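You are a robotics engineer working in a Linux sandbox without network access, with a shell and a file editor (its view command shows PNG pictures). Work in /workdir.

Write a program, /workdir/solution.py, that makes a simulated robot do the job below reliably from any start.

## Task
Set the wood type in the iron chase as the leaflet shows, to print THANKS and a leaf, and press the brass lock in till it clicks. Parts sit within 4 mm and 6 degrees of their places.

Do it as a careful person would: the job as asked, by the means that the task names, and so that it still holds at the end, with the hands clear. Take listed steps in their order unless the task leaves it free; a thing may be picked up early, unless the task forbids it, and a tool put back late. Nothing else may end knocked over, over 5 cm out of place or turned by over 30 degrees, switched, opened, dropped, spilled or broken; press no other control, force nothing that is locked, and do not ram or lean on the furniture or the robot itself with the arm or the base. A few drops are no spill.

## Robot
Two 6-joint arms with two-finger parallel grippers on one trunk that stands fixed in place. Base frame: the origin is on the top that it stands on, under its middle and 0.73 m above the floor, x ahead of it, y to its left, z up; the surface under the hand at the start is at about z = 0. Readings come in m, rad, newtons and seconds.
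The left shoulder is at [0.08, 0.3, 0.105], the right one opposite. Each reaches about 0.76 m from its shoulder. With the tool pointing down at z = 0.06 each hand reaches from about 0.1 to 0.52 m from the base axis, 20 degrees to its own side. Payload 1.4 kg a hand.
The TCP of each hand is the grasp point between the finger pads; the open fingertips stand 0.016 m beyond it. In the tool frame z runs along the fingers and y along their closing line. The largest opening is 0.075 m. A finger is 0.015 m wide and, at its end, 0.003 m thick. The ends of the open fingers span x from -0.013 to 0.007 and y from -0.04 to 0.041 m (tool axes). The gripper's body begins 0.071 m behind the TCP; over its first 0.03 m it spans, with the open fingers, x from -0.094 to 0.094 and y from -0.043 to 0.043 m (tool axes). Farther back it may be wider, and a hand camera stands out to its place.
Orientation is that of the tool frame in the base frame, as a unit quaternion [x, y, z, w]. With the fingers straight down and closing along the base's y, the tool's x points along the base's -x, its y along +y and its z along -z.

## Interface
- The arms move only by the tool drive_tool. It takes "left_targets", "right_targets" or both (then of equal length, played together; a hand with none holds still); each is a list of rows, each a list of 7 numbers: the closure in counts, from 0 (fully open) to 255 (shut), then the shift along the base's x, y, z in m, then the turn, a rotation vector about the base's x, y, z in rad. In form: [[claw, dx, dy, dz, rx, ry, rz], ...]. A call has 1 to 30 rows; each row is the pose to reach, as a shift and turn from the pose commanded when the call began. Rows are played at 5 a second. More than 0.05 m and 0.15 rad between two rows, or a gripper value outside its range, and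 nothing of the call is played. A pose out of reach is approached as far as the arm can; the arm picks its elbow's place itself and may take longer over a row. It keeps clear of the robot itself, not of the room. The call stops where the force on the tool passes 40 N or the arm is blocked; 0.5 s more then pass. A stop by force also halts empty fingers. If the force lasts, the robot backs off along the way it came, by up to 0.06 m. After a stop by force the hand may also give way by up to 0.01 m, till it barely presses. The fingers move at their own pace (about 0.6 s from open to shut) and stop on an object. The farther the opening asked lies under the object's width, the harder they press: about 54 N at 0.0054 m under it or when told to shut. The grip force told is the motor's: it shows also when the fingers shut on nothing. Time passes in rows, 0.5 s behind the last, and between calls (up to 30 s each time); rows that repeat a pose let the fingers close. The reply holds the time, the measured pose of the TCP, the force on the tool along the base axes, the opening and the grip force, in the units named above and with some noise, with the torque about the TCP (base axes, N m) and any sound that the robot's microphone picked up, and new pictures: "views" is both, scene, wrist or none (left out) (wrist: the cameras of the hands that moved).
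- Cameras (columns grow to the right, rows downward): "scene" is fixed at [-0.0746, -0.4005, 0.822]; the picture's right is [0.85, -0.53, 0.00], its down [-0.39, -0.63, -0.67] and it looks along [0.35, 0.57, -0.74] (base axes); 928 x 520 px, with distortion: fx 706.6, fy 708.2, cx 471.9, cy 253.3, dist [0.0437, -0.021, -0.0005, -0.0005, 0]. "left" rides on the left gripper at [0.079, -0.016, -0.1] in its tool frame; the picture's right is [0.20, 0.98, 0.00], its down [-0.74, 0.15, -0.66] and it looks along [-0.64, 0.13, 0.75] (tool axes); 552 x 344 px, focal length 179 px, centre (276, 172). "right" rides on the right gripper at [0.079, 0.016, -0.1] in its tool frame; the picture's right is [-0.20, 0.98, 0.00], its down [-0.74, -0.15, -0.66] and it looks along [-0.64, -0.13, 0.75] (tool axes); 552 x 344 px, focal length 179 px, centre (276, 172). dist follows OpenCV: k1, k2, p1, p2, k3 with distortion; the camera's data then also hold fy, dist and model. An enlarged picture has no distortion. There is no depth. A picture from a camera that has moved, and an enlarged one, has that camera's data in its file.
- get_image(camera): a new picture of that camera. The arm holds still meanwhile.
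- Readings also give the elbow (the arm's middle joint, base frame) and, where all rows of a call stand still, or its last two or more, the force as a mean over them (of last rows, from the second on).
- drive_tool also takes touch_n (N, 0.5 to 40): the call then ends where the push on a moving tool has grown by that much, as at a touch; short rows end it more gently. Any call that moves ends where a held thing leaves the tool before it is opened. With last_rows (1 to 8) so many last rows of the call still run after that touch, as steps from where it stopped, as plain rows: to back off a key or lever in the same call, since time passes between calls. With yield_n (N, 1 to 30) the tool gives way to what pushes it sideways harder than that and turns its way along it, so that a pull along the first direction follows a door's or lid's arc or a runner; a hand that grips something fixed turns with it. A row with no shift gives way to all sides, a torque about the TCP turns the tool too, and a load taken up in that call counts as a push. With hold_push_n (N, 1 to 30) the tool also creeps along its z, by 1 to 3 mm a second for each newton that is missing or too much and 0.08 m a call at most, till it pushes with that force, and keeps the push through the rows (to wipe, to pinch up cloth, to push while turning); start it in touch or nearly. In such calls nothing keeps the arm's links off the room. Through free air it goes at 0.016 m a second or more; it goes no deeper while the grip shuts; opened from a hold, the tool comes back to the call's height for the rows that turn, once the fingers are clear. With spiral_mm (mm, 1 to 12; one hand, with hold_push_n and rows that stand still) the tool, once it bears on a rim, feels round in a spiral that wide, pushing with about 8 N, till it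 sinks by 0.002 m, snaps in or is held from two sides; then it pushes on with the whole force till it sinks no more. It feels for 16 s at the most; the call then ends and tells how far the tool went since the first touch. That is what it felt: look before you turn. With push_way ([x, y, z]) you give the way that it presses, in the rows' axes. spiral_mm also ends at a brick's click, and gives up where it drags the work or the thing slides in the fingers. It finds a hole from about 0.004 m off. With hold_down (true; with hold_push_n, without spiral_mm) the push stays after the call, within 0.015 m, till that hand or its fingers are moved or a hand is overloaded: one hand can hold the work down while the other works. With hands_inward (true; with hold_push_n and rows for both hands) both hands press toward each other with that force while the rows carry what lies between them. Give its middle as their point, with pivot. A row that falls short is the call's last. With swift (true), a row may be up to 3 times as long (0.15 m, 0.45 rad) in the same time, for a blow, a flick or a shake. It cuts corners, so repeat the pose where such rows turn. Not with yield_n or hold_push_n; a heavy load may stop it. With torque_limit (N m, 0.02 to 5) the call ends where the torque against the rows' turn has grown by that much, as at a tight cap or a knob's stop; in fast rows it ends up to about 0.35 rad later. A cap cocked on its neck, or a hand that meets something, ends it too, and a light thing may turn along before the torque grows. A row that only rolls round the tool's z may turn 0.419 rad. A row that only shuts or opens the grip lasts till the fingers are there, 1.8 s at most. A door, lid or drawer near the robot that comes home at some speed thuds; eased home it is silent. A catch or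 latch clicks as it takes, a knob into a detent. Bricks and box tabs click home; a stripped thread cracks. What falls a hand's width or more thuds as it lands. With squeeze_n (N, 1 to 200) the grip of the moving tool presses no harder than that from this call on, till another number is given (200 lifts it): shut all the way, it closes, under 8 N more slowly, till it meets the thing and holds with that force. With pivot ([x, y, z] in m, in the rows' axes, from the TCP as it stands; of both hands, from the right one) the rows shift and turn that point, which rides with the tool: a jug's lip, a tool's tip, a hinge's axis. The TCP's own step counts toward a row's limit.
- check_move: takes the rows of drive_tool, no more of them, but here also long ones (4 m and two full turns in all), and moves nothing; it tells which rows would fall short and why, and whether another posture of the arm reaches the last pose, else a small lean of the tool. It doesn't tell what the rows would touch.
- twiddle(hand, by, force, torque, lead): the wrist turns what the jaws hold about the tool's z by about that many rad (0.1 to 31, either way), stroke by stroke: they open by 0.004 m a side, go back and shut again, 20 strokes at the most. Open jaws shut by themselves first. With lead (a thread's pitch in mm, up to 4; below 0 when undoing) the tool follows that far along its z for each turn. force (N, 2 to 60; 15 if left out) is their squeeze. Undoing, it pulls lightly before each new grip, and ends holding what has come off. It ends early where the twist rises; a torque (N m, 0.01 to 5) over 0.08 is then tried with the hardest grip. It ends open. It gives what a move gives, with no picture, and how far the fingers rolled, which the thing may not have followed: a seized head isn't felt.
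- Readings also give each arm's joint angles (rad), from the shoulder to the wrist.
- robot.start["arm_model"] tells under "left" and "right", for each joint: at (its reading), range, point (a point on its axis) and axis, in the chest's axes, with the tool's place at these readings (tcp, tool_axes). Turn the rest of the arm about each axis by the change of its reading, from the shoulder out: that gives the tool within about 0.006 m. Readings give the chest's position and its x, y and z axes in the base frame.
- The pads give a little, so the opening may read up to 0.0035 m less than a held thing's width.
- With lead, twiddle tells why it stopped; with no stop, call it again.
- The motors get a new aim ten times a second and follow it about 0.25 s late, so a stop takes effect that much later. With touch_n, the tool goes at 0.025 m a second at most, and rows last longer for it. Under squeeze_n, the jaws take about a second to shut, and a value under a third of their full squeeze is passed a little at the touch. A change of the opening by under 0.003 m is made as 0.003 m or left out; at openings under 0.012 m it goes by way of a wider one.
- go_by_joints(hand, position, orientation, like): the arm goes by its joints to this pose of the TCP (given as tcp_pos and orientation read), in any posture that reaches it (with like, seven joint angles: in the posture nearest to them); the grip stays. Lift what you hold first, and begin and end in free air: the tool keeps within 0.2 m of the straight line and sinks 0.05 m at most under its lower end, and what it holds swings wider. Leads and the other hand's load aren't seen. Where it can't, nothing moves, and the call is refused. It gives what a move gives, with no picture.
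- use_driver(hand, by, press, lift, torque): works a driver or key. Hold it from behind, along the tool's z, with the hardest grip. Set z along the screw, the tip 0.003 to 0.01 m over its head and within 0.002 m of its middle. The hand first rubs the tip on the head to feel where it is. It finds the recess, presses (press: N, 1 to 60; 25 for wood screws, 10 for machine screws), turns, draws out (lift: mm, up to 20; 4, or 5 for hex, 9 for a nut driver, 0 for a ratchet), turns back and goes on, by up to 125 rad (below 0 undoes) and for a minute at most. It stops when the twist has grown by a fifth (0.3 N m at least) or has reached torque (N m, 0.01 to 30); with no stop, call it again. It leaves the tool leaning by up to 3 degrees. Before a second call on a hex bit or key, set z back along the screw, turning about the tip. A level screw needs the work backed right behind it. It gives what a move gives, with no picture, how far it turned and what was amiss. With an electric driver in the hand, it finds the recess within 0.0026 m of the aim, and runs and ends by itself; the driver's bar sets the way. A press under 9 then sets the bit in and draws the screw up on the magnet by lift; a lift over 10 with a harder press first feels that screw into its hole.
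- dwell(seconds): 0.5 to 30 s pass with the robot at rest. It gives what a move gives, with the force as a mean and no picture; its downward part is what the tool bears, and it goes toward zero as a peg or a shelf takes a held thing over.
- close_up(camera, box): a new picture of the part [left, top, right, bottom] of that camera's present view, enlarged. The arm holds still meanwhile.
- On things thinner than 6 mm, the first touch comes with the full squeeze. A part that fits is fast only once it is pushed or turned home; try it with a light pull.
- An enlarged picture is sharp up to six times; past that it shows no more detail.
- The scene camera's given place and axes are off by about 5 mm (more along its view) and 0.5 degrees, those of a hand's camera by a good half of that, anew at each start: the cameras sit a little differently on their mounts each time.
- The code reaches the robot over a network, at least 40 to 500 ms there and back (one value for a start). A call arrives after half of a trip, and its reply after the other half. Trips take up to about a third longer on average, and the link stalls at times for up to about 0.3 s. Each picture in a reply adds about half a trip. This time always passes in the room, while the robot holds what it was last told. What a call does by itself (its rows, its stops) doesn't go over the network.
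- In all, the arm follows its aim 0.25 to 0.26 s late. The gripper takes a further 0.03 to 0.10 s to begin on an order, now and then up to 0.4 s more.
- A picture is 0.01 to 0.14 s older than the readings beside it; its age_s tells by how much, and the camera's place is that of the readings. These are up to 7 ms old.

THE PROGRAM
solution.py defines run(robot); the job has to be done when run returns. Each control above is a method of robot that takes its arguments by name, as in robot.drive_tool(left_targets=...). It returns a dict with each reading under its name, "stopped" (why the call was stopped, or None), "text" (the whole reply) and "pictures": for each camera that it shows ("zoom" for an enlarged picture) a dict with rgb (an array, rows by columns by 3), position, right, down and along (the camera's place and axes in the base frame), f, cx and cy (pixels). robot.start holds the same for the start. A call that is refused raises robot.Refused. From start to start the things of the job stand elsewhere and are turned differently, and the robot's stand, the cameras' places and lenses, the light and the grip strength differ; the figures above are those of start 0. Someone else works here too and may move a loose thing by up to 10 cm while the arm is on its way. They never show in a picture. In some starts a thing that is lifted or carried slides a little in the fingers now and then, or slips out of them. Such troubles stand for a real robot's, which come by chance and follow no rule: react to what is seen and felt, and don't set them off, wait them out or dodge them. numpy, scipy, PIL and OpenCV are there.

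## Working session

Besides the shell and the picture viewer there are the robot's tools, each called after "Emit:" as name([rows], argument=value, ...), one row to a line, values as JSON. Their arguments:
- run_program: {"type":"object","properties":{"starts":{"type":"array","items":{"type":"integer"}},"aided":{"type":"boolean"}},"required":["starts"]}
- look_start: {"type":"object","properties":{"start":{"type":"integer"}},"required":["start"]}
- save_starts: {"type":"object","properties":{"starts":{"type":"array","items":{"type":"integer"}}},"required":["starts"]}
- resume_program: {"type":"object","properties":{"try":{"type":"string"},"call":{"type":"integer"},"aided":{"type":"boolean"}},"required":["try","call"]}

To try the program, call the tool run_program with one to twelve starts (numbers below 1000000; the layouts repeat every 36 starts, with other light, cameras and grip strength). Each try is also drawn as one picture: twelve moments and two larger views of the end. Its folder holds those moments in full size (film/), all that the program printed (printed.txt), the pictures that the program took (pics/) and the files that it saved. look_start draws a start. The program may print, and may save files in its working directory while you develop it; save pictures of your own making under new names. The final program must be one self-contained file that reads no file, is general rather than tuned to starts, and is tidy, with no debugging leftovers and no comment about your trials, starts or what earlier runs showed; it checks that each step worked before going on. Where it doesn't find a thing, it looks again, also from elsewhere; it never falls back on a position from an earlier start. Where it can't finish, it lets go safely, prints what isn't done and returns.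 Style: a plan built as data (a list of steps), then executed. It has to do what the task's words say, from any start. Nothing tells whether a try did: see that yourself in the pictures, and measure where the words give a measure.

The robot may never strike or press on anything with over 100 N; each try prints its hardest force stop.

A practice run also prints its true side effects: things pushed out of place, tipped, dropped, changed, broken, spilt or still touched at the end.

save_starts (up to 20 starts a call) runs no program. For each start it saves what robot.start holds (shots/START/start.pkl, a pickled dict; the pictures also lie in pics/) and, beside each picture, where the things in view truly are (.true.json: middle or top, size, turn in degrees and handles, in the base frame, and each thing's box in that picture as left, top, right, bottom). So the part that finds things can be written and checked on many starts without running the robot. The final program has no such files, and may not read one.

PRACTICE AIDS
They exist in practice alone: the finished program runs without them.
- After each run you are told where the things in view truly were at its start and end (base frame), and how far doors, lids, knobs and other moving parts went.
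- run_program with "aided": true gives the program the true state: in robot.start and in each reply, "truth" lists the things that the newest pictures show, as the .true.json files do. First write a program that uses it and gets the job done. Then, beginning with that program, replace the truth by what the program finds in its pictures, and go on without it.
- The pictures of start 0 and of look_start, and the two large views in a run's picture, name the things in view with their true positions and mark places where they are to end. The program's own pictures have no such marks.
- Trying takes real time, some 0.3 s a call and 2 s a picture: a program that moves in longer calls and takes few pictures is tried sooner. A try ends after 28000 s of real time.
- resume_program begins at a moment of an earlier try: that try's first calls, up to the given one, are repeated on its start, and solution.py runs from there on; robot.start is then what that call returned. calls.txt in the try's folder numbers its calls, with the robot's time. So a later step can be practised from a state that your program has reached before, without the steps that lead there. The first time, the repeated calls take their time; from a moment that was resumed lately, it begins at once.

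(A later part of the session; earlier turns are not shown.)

```bash
cd /workdir && cat src/p3*.py
```

```text
# ---------------------------------------------------------------------------------------------
# The cameras and the arms
# ---------------------------------------------------------------------------------------------

DOWN = turn(y=np.pi)        # fingers straight down, the camera on the robot's side
JOINTS = [0, 1, 3, 4, 5, 6]
STILL = np.zeros(6)
TRAVEL = 52 * MM            # the lowest point of a travelling hand or its load
LOOK_HIGH = 0.11            # the TCP of a hand that rests or looks about

# How well a thing's pose is known beforehand.
FIXED = spread(0.05 * DEG, 0.05 * MM)
STANDING = spread((0.1 * DEG, 0.1 * DEG, 9), (9, 9, 0.1 * MM))


class Trouble(Exception):
    """A step did not work; the message tells what was seen or felt."""


MISHAPS = (Trouble, np.linalg.LinAlgError, cv2.error)


def heading(tool):
    """Splits a tool's orientation into a turn about the vertical and a lean (a rotation vector)."""
    axis = cross((0, 0, -1), tool[:3, 2])
    lean = axis * np.arccos(np.clip(-tool[2, 2], -1, 1)) / max(np.linalg.norm(axis), 1e-9)
    return yaw_of(turn(*-lean) @ tool @ inverse(DOWN)), lean


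def tool_pose(position, yaw, lean=(0, 0, 0)):
    return shift(*position) @ turn(*lean) @ turn(z=yaw) @ DOWN


class Eye:
    """A camera whose given place errs; a Kalman filter learns the error from things it sees."""

    registered = False          # whether it has seen the chase

    def uncertainty(self, point):
        rows = self.sensitivity(point)
        return rows @ self.doubt @ rows.T

    def learn(self, view, found, truth, slack=FIXED):
        """Takes in that a thing fitted as `found` in the view is at `truth`, give or take `slack`.
        The view is corrected too; returns the thing's pose as seen after that."""
        seen = inverse(view.pose) @ found.pose
        noise = 2 * np.linalg.inv(found.information + np.linalg.inv(spread(0.3, 0.1)))
        swing = lever(found.pose[:3, 3] - found.middle)
        noise += slack + swing @ spread((0.4 * DEG, 0.4 * DEG, 0), 0) @ swing.T
        rows = self.sensitivity(found.pose[:3, 3])
        gain = self.doubt @ rows.T @ np.linalg.inv(rows @ self.doubt @ rows.T + noise)
        before = self.error
        for _ in range(3):
            miss = twist_between(self.camera @ seen, truth) + rows @ (self.error - before)
            self.error = before + gain @ miss
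        self.doubt = self.doubt - gain @ rows @ self.doubt
        view.pose = self.camera
        return self.camera @ seen


class Scene(Eye):
    """The fixed camera."""

    def __init__(self, robot):
        self.robot, self.picture = robot, robot.start["pictures"]["scene"]
        self.given, self.gains = camera_pose(self.picture), white_balance(self.picture["rgb"])
        self.error, self.doubt = np.zeros(6), spread(0.6 * DEG, 8 * MM)

    @property
    def camera(self):
        return moved(self.given, self.error)

    def sensitivity(self, point):
        return lever(point - self.given[:3, 3])

    def bodies(self):
        return []

    def look(self, points=None):
        box = Lens(self.picture, self.camera).box_around(points)
        picture = self.robot.close_up(camera="scene", box=box)["pictures"]["zoom"]
        return View(picture, self.camera, self.gains)


class Arm:
    """The kinematics of one arm."""

    def __init__(self, model, chest):
        self.zero = np.array(model["at"])[JOINTS]
        self.limits = np.array(model["range"])[JOINTS]
        self.points = np.array(model["point"])[JOINTS] + chest
        self.axes = np.array(model["axis"])[JOINTS]
        self.axes /= np.linalg.norm(self.axes, axis=1, keepdims=True)
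        axes = Rotation.from_matrix(np.array(model["tool_axes"]).T).as_matrix()
        self.tool = frame(axes, np.array(model["tcp"]) + chest)
        self.wrist = carry(inverse(self.tool), self.points[-1])
        self.base = self.points[0] * [1, 1, 0]

    def forward(self, angles):
        """The tool's pose, its Jacobian and the joints' places."""
        spin, origin, points, axes = np.eye(3), np.zeros(3), np.empty((6, 3)), np.empty((6, 3))
        for i, angle in enumerate(angles - self.zero):
            points[i], axes[i] = spin @ self.points[i] + origin, spin @ self.axes[i]
            spin = spin @ rotation(self.axes[i] * angle)
            origin = points[i] - spin @ self.points[i]
        tool = frame(spin, origin) @ self.tool
        return tool, np.vstack([axes.T, cross(axes.T, (tool[:3, 3] - points).T)]), points

    def bearing(self, point):
        return np.arctan2(point[1] - self.base[1], point[0] - self.base[0])

    def roll(self, tool):
        """How far the tool is turned about the vertical from facing away from the arm's foot."""
        return wrap(heading(tool)[0] - self.bearing(carry(tool, self.wrist)))

    def solve(self, tool):
        """Joint angles (elbow up, limits not applied) for a tool pose, or None."""
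        angles = np.array([self.bearing(carry(tool, self.wrist)) * self.axes[0, 2], 0.3, 1.7, 1.1,
                           np.pi / 2, self.roll(tool) * self.axes[5, 2]])
        for _ in range(14):
            pose, jacobian, _ = self.forward(angles)
            error = twist_between(pose, tool)
            if np.abs(error).max() < 2e-5:
                return angles
            step = np.linalg.solve(jacobian.T @ jacobian + 1e-6 * np.eye(6), jacobian.T @ error)
            angles = angles + step * min(1, 0.5 / np.abs(step).max())
        return None


class Hand(Eye):
    """One arm with its gripper and its camera.

    The error of its readings has three shares: offsets of the six joints, a shift of the arm's
    foot, and a twist of the tool that fades and is renewed as the arm moves.
    """

    PLAY = spread(0.6 * DEG, 2 * MM)

    def __init__(self, robot, side):
        start = robot.start
        self.robot, self.side, self.mirror = robot, side, 1 if side == "left" else -1
        self.arm = Arm(start["arm_model"][side], np.array(start["chest position"]))
        self.claw, self.clicked = 0, False
        self.load = self.held = None        # the part in the fingers, its pose in the tool frame
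        self.grasp = None
        self.read(start)
        self.command = self.reading
        self.picture = start["pictures"][side]
        self.gains = white_balance(self.picture["rgb"])
        self.mount = self.given = inverse(self.reading) @ camera_pose(self.picture)
        self.clarity = 0.0                  # of the view that the camera's place was found from
        self.oriented = False
        self.error = np.zeros(14)
        self.doubt = np.diag(np.r_[np.array([1, 1.5, 1.5, 2.5, 2.5, 2]) * DEG, [12 * MM] * 2,
                                   np.sqrt(np.diag(self.PLAY))] ** 2)

    # -- where the hand is --

    def read(self, reply):
        orientation = Rotation.from_quat(reply[f"{self.side}_orientation"])
        self.reading = frame(orientation.as_matrix(), reply[f"{self.side}_tcp_pos"])
        self.angles = np.array(reply[f"{self.side}_joint angles"])[JOINTS]
        self.opening = reply[f"{self.side}_opening"]
        self.clicked |= any(word in str(reply.get("heard")) for word in ("snap", "click"))

    def extra(self):
        return self.error[8:] + np.r_[0, 0, 0, self.error[6:8], 0]

    @property
    def pose(self):
        """The best estimate of the tool's true pose."""
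        told, true = (self.arm.forward(self.angles + offset)[0] for offset in (0, self.error[:6]))
        return moved(self.reading, twist_between(told, true) + self.extra())

    @property
    def camera(self):
        return self.pose @ self.mount

    @property
    def lag(self):
        """How far the hand has stayed behind its command."""
        return np.linalg.norm(self.command[:3, 3] - self.reading[:3, 3])

    def bodies(self):
        """The load, if there is one, as (shape, pose)."""
        return [(self.load, self.pose @ self.held)] if self.load else []

    def sensitivity(self, point):
        """How the error's shares move a point that rides with the tool."""
        tool, jacobian, _ = self.arm.forward(self.angles + self.error[:6])
        offset = point - tool[:3, 3] - self.extra()[3:]
        return lever(offset) @ np.c_[jacobian, np.eye(6)[:, 3:5], np.eye(6)]

    def angles_for(self, pose):
        """The joint readings at which the tool would truly have this pose, or None."""
        angles = self.arm.solve(moved(pose, -self.extra()))
        return None if angles is None else angles - self.error[:6]

    def leeway(self, angles):
        """How far the nearest joint is from its limit, or the elbow from stretching out."""
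        room = np.minimum(angles - self.arm.limits[:, 0], self.arm.limits[:, 1] - angles)
        return min(room.min(), 0.5 * (angles[2] - 0.69))

    def balls(self, pose, opening, angles):
        """Balls (x, y, z, radius) that cover the fingers, the hand and wrist, and the upper arm."""
        finger = FINGER_BALLS + [0, opening / 2, 0, 0]
        fingers, hand = (np.c_[carry(pose, local[:, :3]), local[:, 3]] for local in (
            np.vstack([finger, finger * [1, -1, 1, 1]]), HAND_BALLS * [1, self.mirror, 1, 1]))
        _, jacobian, joints = self.arm.forward(angles + self.error[:6])
        _, shoulder, elbow, wrist, knuckle, _ = joints + self.extra()[3:]
        forearm = np.c_[[wrist, knuckle + 0.022 * jacobian[:3, 4]], [0.04] * 2]
        return fingers, np.vstack([hand, forearm]), np.c_[np.linspace(shoulder, elbow, 6), [0.03] * 6]

    def polar(self, pose):
        """A pose as bearing, reach and height from the arm's foot, roll, and lean (three numbers)."""
        bearing = self.arm.bearing(pose[:3, 3])
        yaw, lean = heading(turn(z=-bearing) @ pose)
        return np.r_[bearing, np.linalg.norm(pose[:2, 3] - self.arm.base[:2]), pose[2, 3], yaw, lean]

    def from_polar(self, bearing, reach, height, roll=0.0, *lean):
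        local = tool_pose((reach, 0, height), roll, lean or (0, 0, 0))
        return shift(*self.arm.base) @ turn(z=bearing) @ local

    @property
    def home(self):
        """The resting pose."""
        return self.from_polar(0, 0.2, LOOK_HIGH)

    def lifted(self, pose):
        """A pose raised, if need be, till the fingertips and the load clear all on the table."""
        lowest = self.load.lowest(pose @ self.held) if self.load else carry(pose, (0, 0, TIP))[2]
        return raised(pose, max(0, TRAVEL - lowest))

    # -- moving --

    def send(self, control, twists, **options):
        """Calls a control with rows for this hand; returns the reply and whether all is in reach."""
        rows = [[self.claw, *map(float, twist[3:]), *map(float, twist[:3])] for twist in twists]
        try:
            reply = control(**{f"{self.side}_targets": rows}, **options)
        except self.robot.Refused as refusal:
            raise Trouble(f"a move of the {self.side} arm was refused: {refusal}") from None
        return reply, not any("out of reach" in key or "fall short" in key for key in reply)

    def drive(self, twists, rest=2, **options):
        """Plays twists from the commanded pose and rests at the last."""
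        before = self.reading
        reply, reached = self.send(self.robot.drive_tool, twists + twists[-1:] * rest, **options)
        self.read(reply)
        played = reached and not reply["stopped"]
        self.command = moved(self.command, twists[-1]) if played else self.reading
        step = twist_between(before, self.reading)
        keep = np.exp(-(np.linalg.norm(step[3:]) + 0.05 * np.linalg.norm(step[:3])) / 0.3)
        fade = np.r_[np.ones(8), np.full(6, keep)]
        self.error = self.error * fade
        self.doubt = self.doubt * np.outer(fade, fade)
        self.doubt[8:, 8:] += self.PLAY * (1 - keep ** 2) + spread(0.05 * DEG, 0.3 * MM)
        if reply["stopped"] and not options:
            raise Trouble(f"the {self.side} arm {reply['stopped']}")

    def readings_for(self, poses):
        """What the tool would read at these true poses."""
        angles, readings = self.angles_for(self.pose), []
        here = self.arm.forward(self.angles if angles is None else angles)[0]
        for pose in poses:
            angles = self.angles_for(pose)
            if angles is None:
                raise Trouble(f"the {self.side} arm can't reach {where(pose)}")
            readings.append(moved(self.reading, twist_between(here, self.arm.forward(angles)[0])))
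        return readings

    def can_follow(self, poses):
        """Asks the robot whether it could move through these true poses."""
        poses = poses[::-1][::len(poses) // 25 + 1][::-1]
        twists = [twist_between(self.reading, row) for row in self.readings_for(poses)]
        for before, twist in zip(twists, twists[1:]):       # a turn goes on past half a circle
            if np.linalg.norm(twist[:3] - before[:3]) > np.pi:
                twist[:3] *= 1 - 2 * np.pi / np.linalg.norm(twist[:3])
        return self.send(self.robot.check_move, twists)[1]

    def follow(self, poses):
        """Moves through true poses, one to a row."""
        origin, readings = self.reading, self.readings_for(poses)
        while readings:
            rows, readings = readings[:20], readings[20:]
            self.drive([twist_between(origin, row) for row in rows], rest=0 if readings else 2)
            origin = rows[-1]

    def line(self, goal, step=12 * MM, lag=30 * MM):
        """Moves straight to a nearby pose, or leans gently on what is in the way."""
        self.follow(straight(self.pose, goal, step))
        if self.lag > lag:
            self.relax()
            raise Trouble(f"something holds the {self.side} hand back")

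    def relax(self, share=1.0):
        """Leans less on things: the command comes back by a share toward where the hand is."""
        self.drive([share * twist_between(self.command, pose)
                    for pose in straight(self.command, self.reading, 15 * MM)], rest=1)

    def settle(self, goal, tolerance=1.5 * MM, tries=3):
        """Moves to a nearby pose and makes up for what the joints' friction keeps back."""
        for _ in range(tries):
            self.line(goal, lag=17 * MM)
            miss = twist_between(self.pose, goal)
            if np.linalg.norm(miss[3:]) < tolerance and np.linalg.norm(miss[:3]) < 1 * DEG:
                return

    def rise(self):
        goal = self.lifted(self.pose)
        if goal[2, 3] > self.pose[2, 3] + 4 * MM:
            self.settle(goal, tolerance=6 * MM)

    def push(self, force):
        """Presses along the fingers with a force, then draws back till the hand is free."""
        self.drive([STILL], rest=14, hold_push_n=force)
        pressed = self.reading
        for _ in range(6):
            self.drive([np.r_[0, 0, 0, -pressed[:3, 2] * back * MM] for back in (6, 12, 18)], rest=1)
            if self.reading[2, 3] > pressed[2, 3] + 8 * MM:
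                break
        self.command = self.reading

    def holds(self):
        return self.load is not None and self.opening > self.grasp.width - 6 * MM

    def grip(self, opening):
        claw = int(round(255 * (1 - opening / WIDEST)))
        if claw != self.claw:
            self.claw = claw
            self.drive([STILL], rest=2)

    # -- looking --

    def look(self, points=None):
        """A view of these points of the room (None: the whole field), with the fingers masked."""
        box = Lens(self.picture, self.camera).box_around(points)
        picture = self.robot.close_up(camera=self.side, box=box)["pictures"]["zoom"]
        return self.masked(picture, self.opening)

    def masked(self, picture, opening):
        tool = self.pose
        view = View(picture, tool @ self.mount, self.gains)
        margin = view.f * (0.012 if self.clarity else 0.05)
        for side in (-1, 1):
            view.hide(carry(tool, finger_outline(self.mirror, side, opening)), margin)
        view.hide(carry(tool, PALM), margin)
        return view

    def calibrate(self):
        """Finds the camera's true place on the hand from the wide open fingertips, unless these
        have once shown clearly."""
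        if self.clarity < 0.4:
            self.grip(WIDEST)
            tips = [finger_outline(self.mirror, side, 0.095)[:TIP_POINTS] for side in (-1, 1)]
            view = self.look(carry(self.pose, np.vstack(tips)))
            view.pose = self.given
            offset, clarity = camera_offset(view, self.mirror, WIDEST)
            if clarity > self.clarity and np.linalg.norm(offset) < 16 * MM:
                self.mount, self.clarity = shift(*offset) @ self.given, clarity
```

```bash
cd /workdir && cat src/p4*.py
```

```text
# ---------------------------------------------------------------------------------------------
# The room, and planning in it
# ---------------------------------------------------------------------------------------------

EASY, ALLOWED = 1.0, 2.3    # the strain of a pose with some margin left, and with none
PITCHES = np.array([0, 15, -15, 30, -30, 38, -45]) * DEG
GRIP_GAP = 8 * MM           # between each open finger and the part
# Ways to grip: that gap, the fingertips below the part's top and off its middle, and the cost.
GRIPS = [(gap * MM, depth * MM, aside * MM, cost) for gap, depth, aside, cost in [
    (8, 12.3, 0, 0), (4, 12.3, 0, 1.5), (8, 9.5, 0, 1.5), (4, 9.5, 0, 3), (4, 12.3, 5, 3),
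    (4, 12.3, -5, 3), (4, 7.5, 0, 5), (4, 7.5, 5, 6), (4, 7.5, -5, 6)]]


def box_gap(balls, shape, pose):
    local = carry(inverse(pose), balls[:, :3])
    outside = np.maximum(np.maximum(shape.low - local, local - shape.high), 0)
    return (np.linalg.norm(outside, axis=1) - balls[:, 3]).min()


def ball_gap(balls, others):
    distances = np.linalg.norm(balls[:, None, :3] - others[:, :3], axis=-1)
    return (distances - balls[:, 3:] - others[:, 3]).min()


def leaflet_gap(balls, foot):
    x, y, z = carry(inverse(foot), balls[:, :3]).T
    face = z * np.sin(LEAFLET_LEAN) - x * np.cos(LEAFLET_LEAN)
    front = np.max([face, -x, x - 0.2, z - LEAFLET_SLANT * np.cos(LEAFLET_LEAN)], axis=0)
    side = np.abs(y) - LEAFLET_HALF_WIDTH
    gap = np.where((front > 0) & (side > 0), np.hypot(front, side), np.maximum(front, side))
    return (gap - balls[:, 3]).min() - 9 * MM


def penalty(value, least, enough):
    """0 from `enough` up, 1 at `least`, and steeply more below that."""
    return (max(0.0, enough - value) / (enough - least)) ** 3


def lean_of(tool):
    return np.arccos(np.clip(-tool[2, 2], -1, 1))


def cheapest(options):
    return min(options, key=lambda option: option[0])


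class Grasp:
    """A way for a hand to hold a part that stands on `foot`, a frame given in the part's own."""

    def __init__(self, hand, part, foot, quarter, pitch=0.0, grip=GRIPS[0]):
        self.hand, self.part, self.foot = hand, part, foot
        self.gap, self.depth, aside, self.cost = grip
        height = np.abs(foot[:3, 2]) @ part.size
        pinch = shift(aside, 0, height - self.depth + 5 * MM + 5 * MM * abs(np.sin(pitch)))
        # The tool's pose in the part's frame.
        self.tool = (foot @ turn(z=quarter * np.pi / 2) @ pinch @ DOWN @ turn(y=pitch)
                     @ shift(z=5 * MM - TIP))
        self.axis = np.abs(self.tool[:3, 1]).argmax()      # the part's axis between the fingers
        self.width, self.span = part.size[self.axis], np.abs(self.tool[:3, 1]) @ part.size
        self.opening = self.span + 2 * self.gap
        self.cost += 3 * (self.span > self.width + 2 * MM)

    def gripped(self, held, width):
        """A part's pose in the tool frame once the fingers have closed on it to a width.  They
        centre it, and they square it unless it is caught cornerwise."""
        x, _, z = carry(held, self.part.middle)
        axis = held[:3, self.axis] * np.sign(held[1, self.axis])
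        spin = cross(axis, (0, 1, 0)) / np.sinc(np.arccos(min(axis[1], 1)) / np.pi)
        squared = width < self.width + 3.5 * MM
        return shift(x, 0, z) @ turn(*spin * squared) @ frame(held[:3, :3]) @ shift(*-self.part.middle)

    def parting(self):
        """The most upright face that the part can be left on, and its pose as it is let go over
        the origin: as nearly on that face as the hand can lean with its fingertips level."""
        foot = max((foot for foot in self.part.feet if lean_of(inverse(foot) @ self.tool) < 62 * DEG),
                   key=lambda foot: foot[2, 2])
        yaw, lean = heading(inverse(foot) @ self.tool)
        across = turn(z=yaw)[:3, 1]
        lean = across * np.clip(lean @ across, -36 * DEG, 36 * DEG)
        pose = tool_pose((0, 0, 0), yaw, lean) @ inverse(self.tool)
        return foot, shift(*-carry(pose, self.part.middle)[:2], -self.part.lowest(pose)) @ pose


class Room:
    """What has been seen of the things on the table."""

    def __init__(self, hands):
        self.hands = hands
        self.chase = self.leaflet = None
        self.walls = {}         # by the side of the chase: a pose whose x points into the wall
        self.loose = []         # sightings of the parts that lie about
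        self.seated = {}        # the poses of the parts in the chase, in their order
        self.clutter = []       # balls around other things
        self.setbacks = []      # (hand, pose) that could not be reached or gave no grip
        self.robot_balls = {    # for each hand the rest of the robot, with the other arm at home
            hand: np.vstack([ROBOT_BALLS, *other.balls(other.home, WIDEST, other.angles_for(other.home))])
            for hand, other in (hands, hands[::-1])}

    def bodies(self):
        """The chase and the parts, as (shape, pose)."""
        return ([(CHASE, self.chase)] * (self.chase is not None)
                + [(PARTS[name], pose) for name, pose in self.seated.items()]
                + [(seen.part, seen.pose) for seen in self.loose])

    def around(self, pose, reach=0.08):
        """The bodies near a pose, but not the one at it."""
        return [(shape, place) for shape, place in self.bodies()
                if shape is CHASE or 12 * MM < apart(place, pose) < reach]

    def unset(self):
        return [part for name, part in PARTS.items() if name not in self.seated]

    def note(self, seen):
        self.forget(seen.pose)
        self.loose.append(seen)

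    def forget(self, pose):
        self.loose = [seen for seen in self.loose if apart(seen.pose, pose) > 17 * MM]

    def unseat(self, name):
        """Counts a part in the chase as a loose one again."""
        self.note(Sighting(PARTS[name], self.seated.pop(name), 1.0))

    def find(self, part):
        return max((seen for seen in self.loose if seen.part is part),
                   key=lambda seen: seen.score, default=None)

    def slot(self, part):
        """Where a part belongs: the lock on its pin, a piece of type against the row so far."""
        before = itertools.takewhile(lambda name: name != part.name, self.seated)
        along = -POCKET[0] + sum(PARTS[name].width for name in before) + part.width / 2
        return self.chase @ shift(PIN[0] if part.name == "lock" else along, 0, FLOOR)

    def over_chase(self, point):
        return box_gap(np.r_[point[:2], 0, 0][None], CHASE, self.chase) < 14 * MM

    def sunk(self, part, pose):
        """How deep a part at this pose would stick in the chase."""
        points = carry(inverse(self.chase) @ pose, part.points)
        pocket, iron = ((np.abs(points[:, :2]) < half).all(1)
                        for half in (POCKET + 2.5 * MM, FRAME - 2.5 * MM))
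        return (np.where(pocket, FLOOR, RIM) - points[:, 2])[iron].max(initial=0)

    def on_table(self, point):
        """Whether a part could lie there."""
        ball = np.r_[point, 0][None]
        near = self.chase is None or np.linalg.norm(point[:2] - self.chase[:2, 3]) < 0.56
        return near and point[0] > -0.04 and min(ball_gap(ball, ROBOT_BALLS),
                                                 self.fixture_gap(ball, False) + 9 * MM) > 0

    def fixture_gap(self, balls, wary=True):
        """The distance to the walls and the leaflet; while these are not known, a wary hand
        keeps within the space where the arms stood at the start."""
        gaps = [((wall[:3, 3] - balls[:, :3]) @ wall[:3, 0] - balls[:, 3]).min()
                for wall in self.walls.values()]
        if self.leaflet is not None:
            gaps.append(leaflet_gap(balls, self.leaflet))
        elif wary:
            gaps.append(0.43 - (balls[:, 0] + balls[:, 3] - np.maximum(0, balls[:, 2] - 0.05) / 2).max())
        if self.chase is None and wary:
            gaps.append(0.46 - (np.abs(balls[:, 1]) + balls[:, 3]).max())
        return min(gaps, default=1.0)

    # -- poses --

    def strain(self, hand, pose, opening, bodies=()):
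        """How badly a pose of a hand strains its joints' limits and its distance from things."""
        angles = hand.angles_for(pose) if abs(hand.arm.roll(pose)) < 2.3 else None
        if angles is None:
            return 1e4
        fingers, wrist, upper_arm = hand.balls(pose, opening, angles)
        balls = np.vstack([fingers, wrist])
        own = np.vstack([self.robot_balls[hand] + np.r_[hand.error[6:8], 0, 0], upper_arm])
        near = min((box_gap(balls, shape, place) + 4 * MM * (shape is CHASE)     # it may be touched
                    for shape, place in bodies), default=1)
        return (penalty(hand.leeway(angles), 0.05, 0.2)
                + penalty(self.fixture_gap(balls), 8 * MM, 35 * MM)
                + penalty(ball_gap(balls, own), 5 * MM, 30 * MM)
                + penalty((wrist[:, 2] - wrist[:, 3]).min(), 18 * MM, 30 * MM)
                + penalty((fingers[:, 2] - fingers[:, 3]).min(), 0, 4 * MM)
                + penalty(near, 2 * MM, 7 * MM))

    def effort(self, hand, tool, opening, bodies=()):
        """The cost of coming down on a pose from above; infinite if the strain is too much."""
        strain = self.strain(hand, tool, opening, bodies)
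        if strain < ALLOWED:
            strain = max(strain, self.strain(hand, raised(tool, TRAVEL - 10 * MM), opening))
        if strain >= ALLOWED:
            return np.inf
        return strain + 8 * max(0, strain - EASY) + sum(
            4 * np.exp(-(apart(pose, tool) / 0.02) ** 2 - (angle_between(pose, tool) / 0.22) ** 2)
            for other, pose in self.setbacks if other is hand)

    @staticmethod
    def least_taking(grasp, pose):
        return grasp.cost + (lean_of(pose @ grasp.tool) / 0.5) ** 2

    def taking(self, grasp, pose):
        """The effort of taking a part from a pose, or of leaving it there."""
        return (self.effort(grasp.hand, pose @ grasp.tool, grasp.opening, self.around(pose, 0.15))
                + self.least_taking(grasp, pose))

    def setting(self, grasp):
        """The least effort of setting a part in the chase with a grasp, and its pose there."""
        lean = lean_of(grasp.tool)
        if abs(grasp.tool[1, 1]) < 0.9 or lean > 16 * DEG:
            return np.inf, None
        options = []
        for slot in grasp.part.likenesses(self.slot(grasp.part)):
            tool = slot @ grasp.tool
            blind = tool[:3, 0] @ self.chase[:3, 0] > 0       # the load hides the row's end
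            options.append((self.effort(grasp.hand, tool, grasp.opening) + 0.1 * blind + 4 * lean, slot))
        return cheapest(options)

    # -- plans --

    def grasps(self, part, foot, grips=GRIPS):
        """Yields (cost of what remains once the part is held, grasp, whether it can set it)."""
        plain = min(self.setting(Grasp(hand, part, part.feet[0], quarter))[0]
                    for hand in self.hands for quarter in (0, 2))
        if plain == np.inf:
            raise Trouble(f"no hand reaches the place of the {part.name} in the chase")
        for hand, quarter, pitch in itertools.product(self.hands, range(4), PITCHES):
            grasp = Grasp(hand, part, foot, quarter, pitch)
            direct, detour = self.setting(grasp)[0] - plain, 3 + 9 * (1 - grasp.parting()[0][2, 2])
            for grip in grips:
                yield min(direct, detour), Grasp(hand, part, foot, quarter, pitch, grip), direct < detour

    def plan(self, part, pose, aside=False):
        """How to take a part, and where to leave it on the way (None: it goes into the chase)."""
        options = [(np.inf, None, False)]
        ways = [way for foot in part.footings(pose) for way in self.grasps(part, foot)]
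        ways.sort(key=lambda way: way[0] + self.least_taking(way[1], pose))
        for remains, grasp, direct in ways:
            if remains + self.least_taking(grasp, pose) < cheapest(options)[0] + 1:
                options.append((remains + self.taking(grasp, pose), grasp, direct))
        options = sorted((option for option in options if option[0] < np.inf), key=lambda o: o[0])
        if not options:
            self.forget(pose)
            raise Trouble(f"no hand has room to take the {part.name} at {where(pose)}")
        if options[0][2] and not aside:
            return options[0][1], None
        grasps = [(self.taking(grasp, pose), grasp) for _, grasp, _ in options[:3]]
        return self.stopover(grasps, pose)

    def free_spots(self, pose):
        """Places with room around them to leave the part now at a pose, nearest first."""
        bodies, balls = self.around(pose, 1.0), np.array([*ROBOT_BALLS, *self.clutter])
        spots = []
        for x, y in grid(np.arange(0.15, 0.45, 0.025), np.arange(-0.25, 0.3, 0.025)):
            ball = np.array([[x, self.chase[1, 3] + y, 10 * MM, 0]])
            gaps = [box_gap(ball, *body) for body in bodies]
            if min(*gaps, self.fixture_gap(ball) - 25 * MM, ball_gap(ball, balls)) > 42 * MM:
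                spot = shift(*ball[0, :2])
                spots.append((3 * apart(spot, pose) + 3 * apart(spot, self.chase), spot))
        return sorted(spots, key=lambda entry: entry[0])

    def stopover(self, grasps, pose):
        """The best of these (effort, grasp) for a part at a pose, and a pose on the table to leave
        it with that grasp, from where it can be brought on its way to the chase."""
        best, spots = (np.inf, None, None), self.free_spots(pose)
        for effort, grasp in grasps:
            part, (foot, parting) = grasp.part, grasp.parting()
            stuck = 3 + 9 * (1 - foot[2, 2])
            onward = [(remains + self.least_taking(after, inverse(foot)), remains, after)
                      for remains, after, _ in self.grasps(part, foot, GRIPS[:1]) if remains < stuck]
            onward = sorted(onward, key=lambda way: way[0])[:6]
            least = effort + self.least_taking(grasp, parting) + min([stuck] + [w[0] for w in onward])
            for (distance, spot), yaw in itertools.product(spots, np.arange(0, 360, 30) * DEG):
                if distance + least > best[0] - 0.15:
                    break
                place = spot @ turn(z=yaw)
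                cost = distance + effort + self.taking(grasp, place @ parting)
                if cost < best[0]:
                    cost += min([stuck + 6 + 20 * apart(spot, self.chase)]
                                + [remains + self.taking(after, place @ inverse(foot))
                                   for _, remains, after in onward])
                    best = cheapest([best, (cost, grasp, place @ parting)])
        if best[1] is None:
            raise Trouble(f"there is no free place to put the {grasps[0][1].part.name} down")
        return best[1:]

    def routes(self, hand, start, goal):
        """Yields ways from `start` to `goal`, the better first: poses swung about the arm's foot
        and drawn in more or less."""
        ends, others = [hand.polar(start), hand.polar(goal)], []
        for low, high in ((0, 1), (0.2, 0.36), (0.24, 0.3), (0.24, 0.24), (0.19, 0.19), (0.3, 0.3)):
            turning = [np.r_[end[0], np.clip(end[1], low, high), end[2:]] for end in ends]
            stops, poses = [ends[0], *turning, ends[1]], []
            for a, b in zip(stops, stops[1:]):
                change = np.abs(b - a)
                swing = abs(b[0] + b[3] - a[0] - a[3]) + change[0] / 2 + np.linalg.norm(change[4:])
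                length = np.linalg.norm(change[:3] * [max(a[1], b[1]), 1, 1])
                count = int(np.ceil(max(swing / 0.12, length / 0.032)))
                poses += [hand.from_polar(*(a + (b - a) * (i + 1) / count)) for i in range(count)]
            poses = [hand.lifted(pose) for pose in poses or [goal]]
            strains = [self.strain(hand, pose, hand.opening) for pose in [start, *poses[::-2]]]
            if max(strains) < min(max(strains[:2]) + 0.15, 1.5 * ALLOWED + 2 * strains[0]):
                yield poses
            elif max(strains) < 1.5 * ALLOWED + 2 * strains[0]:
                others.append((max(strains), poses))
        yield from (poses for _, poses in sorted(others, key=lambda other: other[0]))

    # -- where to look from --

    def lookouts(self, cells):
        """Poses for the hands to look about from, and for each which of these points it shows."""
        ways, shown = [], []
        for hand in self.hands:
            view, tool = hand.masked(hand.picture, WIDEST), hand.pose
            for bearing, reach, roll in grid(np.arange(-90, 91, 15) * DEG, np.arange(0.15, 0.45, 0.07),
                                             np.arange(-100, 101, 50) * DEG):
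                pose = hand.from_polar(bearing, reach, LOOK_HIGH, roll)
                eye = (pose @ hand.mount)[:3, 3]
                pixels = view.project(carry(tool @ inverse(pose), cells))
                ranges = np.linalg.norm(cells - eye, axis=1)
                rays, toward = (cells - eye) / ranges[:, None], ROBOT_BALLS[:, :3] - eye
                along = np.minimum(rays @ toward.T, ranges[:, None])
                gaps = np.linalg.norm(toward - along[..., None] * rays[:, None], axis=-1)
                ways.append((hand, pose))
                shown.append(view.inside(pixels, 20) & (view.at(view.clear, pixels) > 0.5)
                             & (ranges < 0.36) & (gaps > ROBOT_BALLS[:, 3]).all(1))
        return ways, np.array(shown)

    def side_view(self, part, pose, way):
        """A hand and a pose for it to see a part from the direction `way`, or None."""
        camera = carry(pose, part.middle) * [1, 1, 0] + turn(z=way)[:3, :3] @ (0.12, 0, 0.09)
        for hand in sorted(self.hands, key=lambda hand: np.linalg.norm(hand.arm.base - camera)):
            for yaw in way + np.pi + np.array([0, 35, -35, 65, -65]) * DEG:
                tool = tool_pose(camera + turn(z=yaw)[:3, :3] @ (0.08, 0, 0), yaw)
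                if self.strain(hand, tool, WIDEST) < EASY:
                    return hand, tool
        return None
```

```bash
cd /workdir && cat src/p5*.py
```

```text
# ---------------------------------------------------------------------------------------------
# Finding things
# ---------------------------------------------------------------------------------------------

SEEN, SURE = 0.55, 0.8      # scores from which a sighting counts, and needs no second look


def cube(point, half):
    return point + grid([-half, half], [-half, half], [-15 * MM, 15 * MM])


def locate(view, shape, guess, covariance, others=()):
    """Fits a shape near a guess: straight away if it is close, else after a search."""
    fits = [fit([view], shape, guess, 4 * covariance, others)]
    if fits[0].support < 0.85:
        start = search(view, shape, guess, covariance, others)
        fits.append(fit([view], shape, start, 4 * covariance, others))
    return max(fits, key=lambda found: found.support)


class Scout:
    """Moves the hands about, and keeps the room's record up to date with the three cameras."""

    def __init__(self, robot):
        self.scene, self.hands = Scene(robot), [Hand(robot, "left"), Hand(robot, "right")]
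        self.room = Room(self.hands)
        self.busy = None            # the hand that is away from its resting place
        self.evidence = {}          # how well the leaflet and the walls have shown so far

    # -- moving about --

    def travel(self, hand, goal):
        """Takes a hand over everything to a pose, or to travelling height above it."""
        if self.busy not in (None, hand):
            self.rest(self.busy)
        self.busy, above = hand, hand.lifted(goal)
        hand.rise()
        routes = self.room.routes(hand, hand.lifted(hand.pose), above)
        route = next((poses for poses in routes if hand.can_follow([*poses, goal])), None)
        if route is None:
            self.room.setbacks.append((hand, goal))
            raise Trouble(f"the {hand.side} hand has no clear way to {where(goal)}")
        hand.follow(route)
        if np.linalg.norm(twist_between(hand.pose, above)[3:]) > 6 * MM:
            hand.settle(above, tolerance=6 * MM, tries=2)
        hand.command = hand.reading

    def arrives(self, hand, lookout):
        """Takes an open hand to a place to look from; returns whether it got there."""
        try:
            self.travel(hand, lookout)
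        except Trouble:
            return False
        hand.grip(WIDEST)
        hand.calibrate()
        return True

    def rest(self, hand):
        self.travel(hand, hand.home)
        self.busy = None

    def look_about(self, centre, radius):
        """Takes the hands to one lookout after another, each time to see most of what has not
        been seen around a centre.  Yields each hand when it is there, then the scene camera."""
        room = self.room
        cells = np.array([cell for cell in grid(TABLE_X[::12], TABLE_Y[::12], [15 * MM])
                          if room.on_table(cell)])
        wanted = np.exp(-np.linalg.norm(cells[:, :2] - centre[:2], axis=1) / radius)
        ways, shown = room.lookouts(cells)
        for _ in range(16):
            gains = shown @ wanted * [1 if hand is self.busy else 0.7 for hand, _ in ways]
            best = next((i for i in np.argsort(-gains) if room.strain(*ways[i], WIDEST) < EASY), None)
            if best is None:
                return
            (hand, pose), seen = ways[best], shown[best].copy()
            shown[best] = False
            if room.leaflet is not None:
                self.register(hand)
            if self.arrives(hand, pose):
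                yield hand
                yield self.scene
                wanted[seen] *= 0.05

    # -- the things that stay put --

    def survey(self, _):
        """Finds the chase, the leaflet, the walls and the parts."""
        room = self.room
        for hand in self.hands:
            if hand is not self.busy:
                hand.line(hand.home, step=30 * MM)
                hand.calibrate()
        for eye in itertools.chain([self.scene], self.look_about(np.array([0.3, 0]), 0.4)):
            self.study(eye, eye.look())
            if room.chase is not None and self.evidence.get("leaflet", 0) > 0.2:
                break
        if room.chase is None:
            raise Trouble("the chase was not seen from anywhere")
        self.register(min(self.hands, key=lambda hand: np.linalg.norm(hand.arm.base - room.chase[:3, 3])))
        self.search(room.unset(), room.chase[:3, 3])

    def study(self, eye, view):
        """Looks for the chase, the leaflet and the walls in a wide view."""
        room = self.room
        if room.chase is None or not eye.registered:
            found = find_chase(view, (0.6 if eye is self.scene else 3) * DEG)
            if found and room.chase is None:
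                room.chase = levelled(eye.learn(view, found, levelled(found.pose), STANDING))
                eye.learn(view, fit([view], CHASE, room.chase, spread(1 * DEG, 3 * MM)), room.chase)
                eye.registered = True
            elif found and apart(found.pose, room.chase) < 0.08:
                flipped = found.pose[:3, 0] @ room.chase[:3, 0] < 0
                eye.learn(view, found, room.chase @ turn(z=np.pi * flipped))
                eye.registered = True
        if not eye.registered:
            return
        if self.evidence.get("leaflet", 0) < 0.3:
            foot, score = find_leaflet(view)
            if score > self.evidence.get("leaflet", 0.14):
                room.leaflet, self.evidence["leaflet"] = foot, score
        for side in (-1, 1):
            distance, depth = find_wall(view, room.chase, side)
            wall = room.chase @ turn(z=np.pi * (side < 0)) @ shift(x=distance + 10 * MM)
            key = round(wall[1, 0])
            if wall[:3, 3] @ wall[:3, 0] > 0.43 and depth > self.evidence.get(key, 0.06):
                room.walls[key], self.evidence[key] = wall, depth

    def register(self, hand):
        """Has a hand look at the chase from close by, to learn how its own readings err."""
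        if hand.oriented:
            return
        hand.oriented, room = True, self.room
        poses = [tool_pose(room.chase[:3, 3] + turn(z=yaw)[:3, :3] @ (-back, 0, LOOK_HIGH), yaw)
                 for back in (0.05, 0.09, 0.14, 0.2, 0.27, 0.35, 0.45)
                 for yaw in (yaw_of(room.chase) + np.pi / 2, hand.arm.bearing(room.chase[:3, 3]))]
        for pose in [pose for pose in poses if room.strain(hand, pose, WIDEST) < 0.5][:3]:
            if not self.arrives(hand, pose):
                continue
            hand.registered = False
            self.study(hand, hand.look())
            if hand.registered:
                view = hand.look(carry(room.chase, CHASE.corners * 1.15))
                if self.sight_chase(hand, view) and not room.seated:
                    self.find_pin(view)
                return

    def sight_chase(self, hand, view):
        """Learns where a hand is from the chase; returns whether that showed as expected."""
        chase = self.room.chase
        covariance = hand.uncertainty(chase[:3, 3]) + spread(0.1 * DEG, 0.3 * MM)
        found = locate(view, CHASE, chase, covariance, self.room.bodies()[1:] + hand.bodies())
        good = found.support > 0.6 and found.count > 40
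        if good:
            hand.learn(view, found, chase)
        return good

    def follow_chase(self, hand):
        """Sights the chase in a wide view, and notes its new place if it has been moved."""
        room, view = self.room, hand.look()
        if self.sight_chase(hand, view):
            return
        view.hide_bodies(hand.bodies(), 2 * MM)
        found = find_chase(view, 1 * DEG)
        if found is None:
            raise Trouble(f"the chase does not show at {where(room.chase)}")
        flipped = found.pose[:3, 0] @ room.chase[:3, 0] < 0
        move = levelled(found.pose) @ turn(z=np.pi * flipped) @ inverse(room.chase)
        room.chase = move @ room.chase
        room.seated = {name: move @ pose for name, pose in room.seated.items()}
        hand.learn(view, found, room.chase)

    def find_pin(self, view):
        """Turns the chase's frame round if the brass pin shows at its other end."""
        patch = plane(*[np.arange(-3, 3.1, 0.5) * MM] * 2, 0).reshape(-1, 3) + PIN
        here, there = (view.at(view.wood * view.clear, view.project(carry(pose, patch))).mean()
                       for pose in (self.room.chase, self.room.chase @ turn(z=np.pi)))
        if there > here + 0.2:
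            self.room.chase = self.room.chase @ turn(z=np.pi)

    # -- the parts --

    def confirm(self, eye, view, part, guess, tilt, depth):
        """A sighting of a part whose colour, outline and edges agree with a guess, or None.
        The guess may be off by about `tilt`, and by `depth` along the line of sight."""
        if not part.tints[0] < view.tint(carry(guess, part.corners)) < part.tints[1]:
            return None
        swing, ray = eye.uncertainty(guess[:3, 3]), (guess[:3, 3] - view.eye) / view.eye[2]
        covariance = spread((tilt, tilt, max(tilt, 4 * DEG)), (2 * MM, 2 * MM, 0.5 * MM))
        covariance[:2, :2] += swing[:2, :2]
        covariance[3:, 3:] += (swing[5, 5] + depth ** 2) * np.outer(ray, ray)
        found = locate(view, part, guess, covariance, self.room.around(guess))
        likeness = match(view, carry(found.pose, part.middle), part, [found.pose], 1)[0].score
        score = ((likeness + found.support) / 2 - 0.04 * (tilt_of(found.pose) > 1)
                 - 30 * max(0, self.room.sunk(part, found.pose) - 3 * MM))
        if found.support > 0.8 and found.count > 40 and score > SEEN:
            return Sighting(part, found.pose, score, found)
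        return None

    def identify(self, eye, view, spot, reach, fallen=None):
        """Which part lies near a spot, and how; None if none does.  All stand upright on the
        table, but the part `fallen` may lie any way up."""
        guesses = recognise(view, spot, self.room.unset(), reach)
        sightings = best_first(self.confirm(eye, view, guess.part, guess.pose, 0.3 * DEG, 0)
                               for guess in guesses[:3]
                               if guess.score > max(0.3, guesses[0].score - 0.15))
        over_chase = self.room.over_chase(spot)
        plain = sightings and sightings[0].score > 0.85 and not over_chase
        if fallen and not plain and view.tint(cube(spot, (8 + reach) * MM)):
            ray = spot - view.eye
            spot = spot + ray * ((28 if over_chase else 13) * MM - spot[2]) / ray[2]
            sightings += [self.confirm(eye, view, fallen, guess.pose, 6 * DEG, 8 * MM)
                          for guess in recognise_fallen(view, spot, fallen, reach) if guess.score > 0.3]
        return next(iter(best_first(sightings)), None)

    def record(self, view, seen):
        """Notes a sighting from afar, unless there is a better one of that spot."""
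        part, room = seen.part, self.room
        if part.lies_flat(seen.pose):
            ray = seen.pose[:3, 3] - view.eye
            seen.pose = part.laid_flat(shift(*-ray * part.lowest(seen.pose) / ray[2]) @ seen.pose)
        if all(old.score < seen.score + 0.1 for old in room.loose if apart(old.pose, seen.pose) < 17 * MM):
            room.note(seen)

    def scan(self, eye, fallen):
        """Looks closely at everything of a part's colour that an eye sees and that isn't known."""
        room, view, zoom = self.room, eye.look(), None
        self.study(eye, view)
        if not eye.registered:
            return
        if room.leaflet is not None:
            half, slant = LEAFLET_HALF_WIDTH, LEAFLET_SLANT
            view.hide(carry(leaflet_face(room.leaflet),
                            [(-half, 0, 0), (half, 0, 0), (half, slant, 0), (-half, slant, 0)]))
        view.hide_bodies([(PARTS[name], pose) for name, pose in room.seated.items()]
                         + [(seen.part, seen.pose) for seen in room.loose if self.sure(seen)], 4 * MM)
        for spot in [spot for spot in wood_spots(view) if room.on_table(spot)][:14]:
            if not 0.7 < view.tint(cube(spot, 12 * MM)) < 2.7:
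                continue
            if zoom is None or not zoom.inside(zoom.project(cube(spot, 25 * MM))).all():
                zoom = eye.look(cube(spot, 40 * MM))
            seen = self.identify(eye, zoom, spot, 12, None if self.sure(room.find(fallen)) else fallen)
            if seen:
                self.record(zoom, seen)

    def sure(self, seen):
        return seen is not None and seen.score > SURE and seen is self.room.find(seen.part)

    def search(self, parts, centre, fallen=None):
        """Looks from one place after another till these parts have been seen; returns whether
        they were."""
        first = [eye for eye in (self.busy, self.scene) if eye]
        eyes = itertools.chain(first, self.look_about(centre, 0.1 if fallen else 0.2))
        while not all(self.room.find(part) for part in parts):
            eye = next(eyes, None)
            if eye is None:
                return False
            self.scan(eye, fallen)
        return True

    def sight(self, hand, part, pose, reach):
        """Looks again at a loose part from close by; returns its pose, or raises if it is gone."""
        room, spot, seen = self.room, carry(pose, part.middle), None
        view = hand.look(cube(spot, (20 + reach) * MM))
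        if tilt_of(pose) > 1 * DEG or not part.lies_flat(pose):
            guess = match(view, spot, part, [pose], reach)[0].pose
            seen = self.confirm(hand, view, part, guess, 3 * DEG, 3 * MM)
        if not seen or seen.score < SURE:
            other = self.identify(hand, view, spot, reach, part)
            seen = other if not seen or (other and other.score > seen.score + 0.05) else seen
        room.forget(pose)
        if seen:
            seen.pose = seen.part.nearest(self.anchor(hand, view, seen.part, seen.fit), pose)
            room.note(seen)
        if not seen or seen.part is not part:
            raise Trouble(f"the {part.name} is no longer at {where(pose)}")
        if angle_between(seen.pose, pose) > 25 * DEG:
            raise Trouble(f"the {part.name} lies otherwise than it seemed")
        return seen.pose

    @staticmethod
    def anchor(hand, view, part, found):
        """The pose of a fitted part.  If it lies on the table, the hand learns from that."""
        if not part.lies_flat(found.pose):
            return found.pose
        return part.laid_flat(hand.learn(view, found, part.laid_flat(found.pose), STANDING))

    def make_out(self, seen):
        """Looks at a fallen part from all sides, to tell which way its face is turned."""
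        part, stand = seen.part, seen.pose @ seen.part.foot(seen.pose)
        poses = [stand @ turn(z=quarter * np.pi / 2) @ inverse(foot)
                 for foot in part.feet for quarter in range(4)]
        scores = np.array([0.03 * pose[2, 2] for pose in poses])
        for quarter in range(4):
            way = self.room.side_view(part, seen.pose, yaw_of(stand) + quarter * np.pi / 2)
            if way:
                self.register(way[0])
            if way and self.arrives(*way):
                spot = carry(seen.pose, part.middle)
                view = way[0].look(cube(spot, 35 * MM))
                scores += [like.score + hole_shows(view, like)
                           for like in match(view, spot, part, poses, 10)]
        if scores.max() > SEEN:
            self.room.note(Sighting(part, poses[scores.argmax()], 1.0, all_round=True))
```

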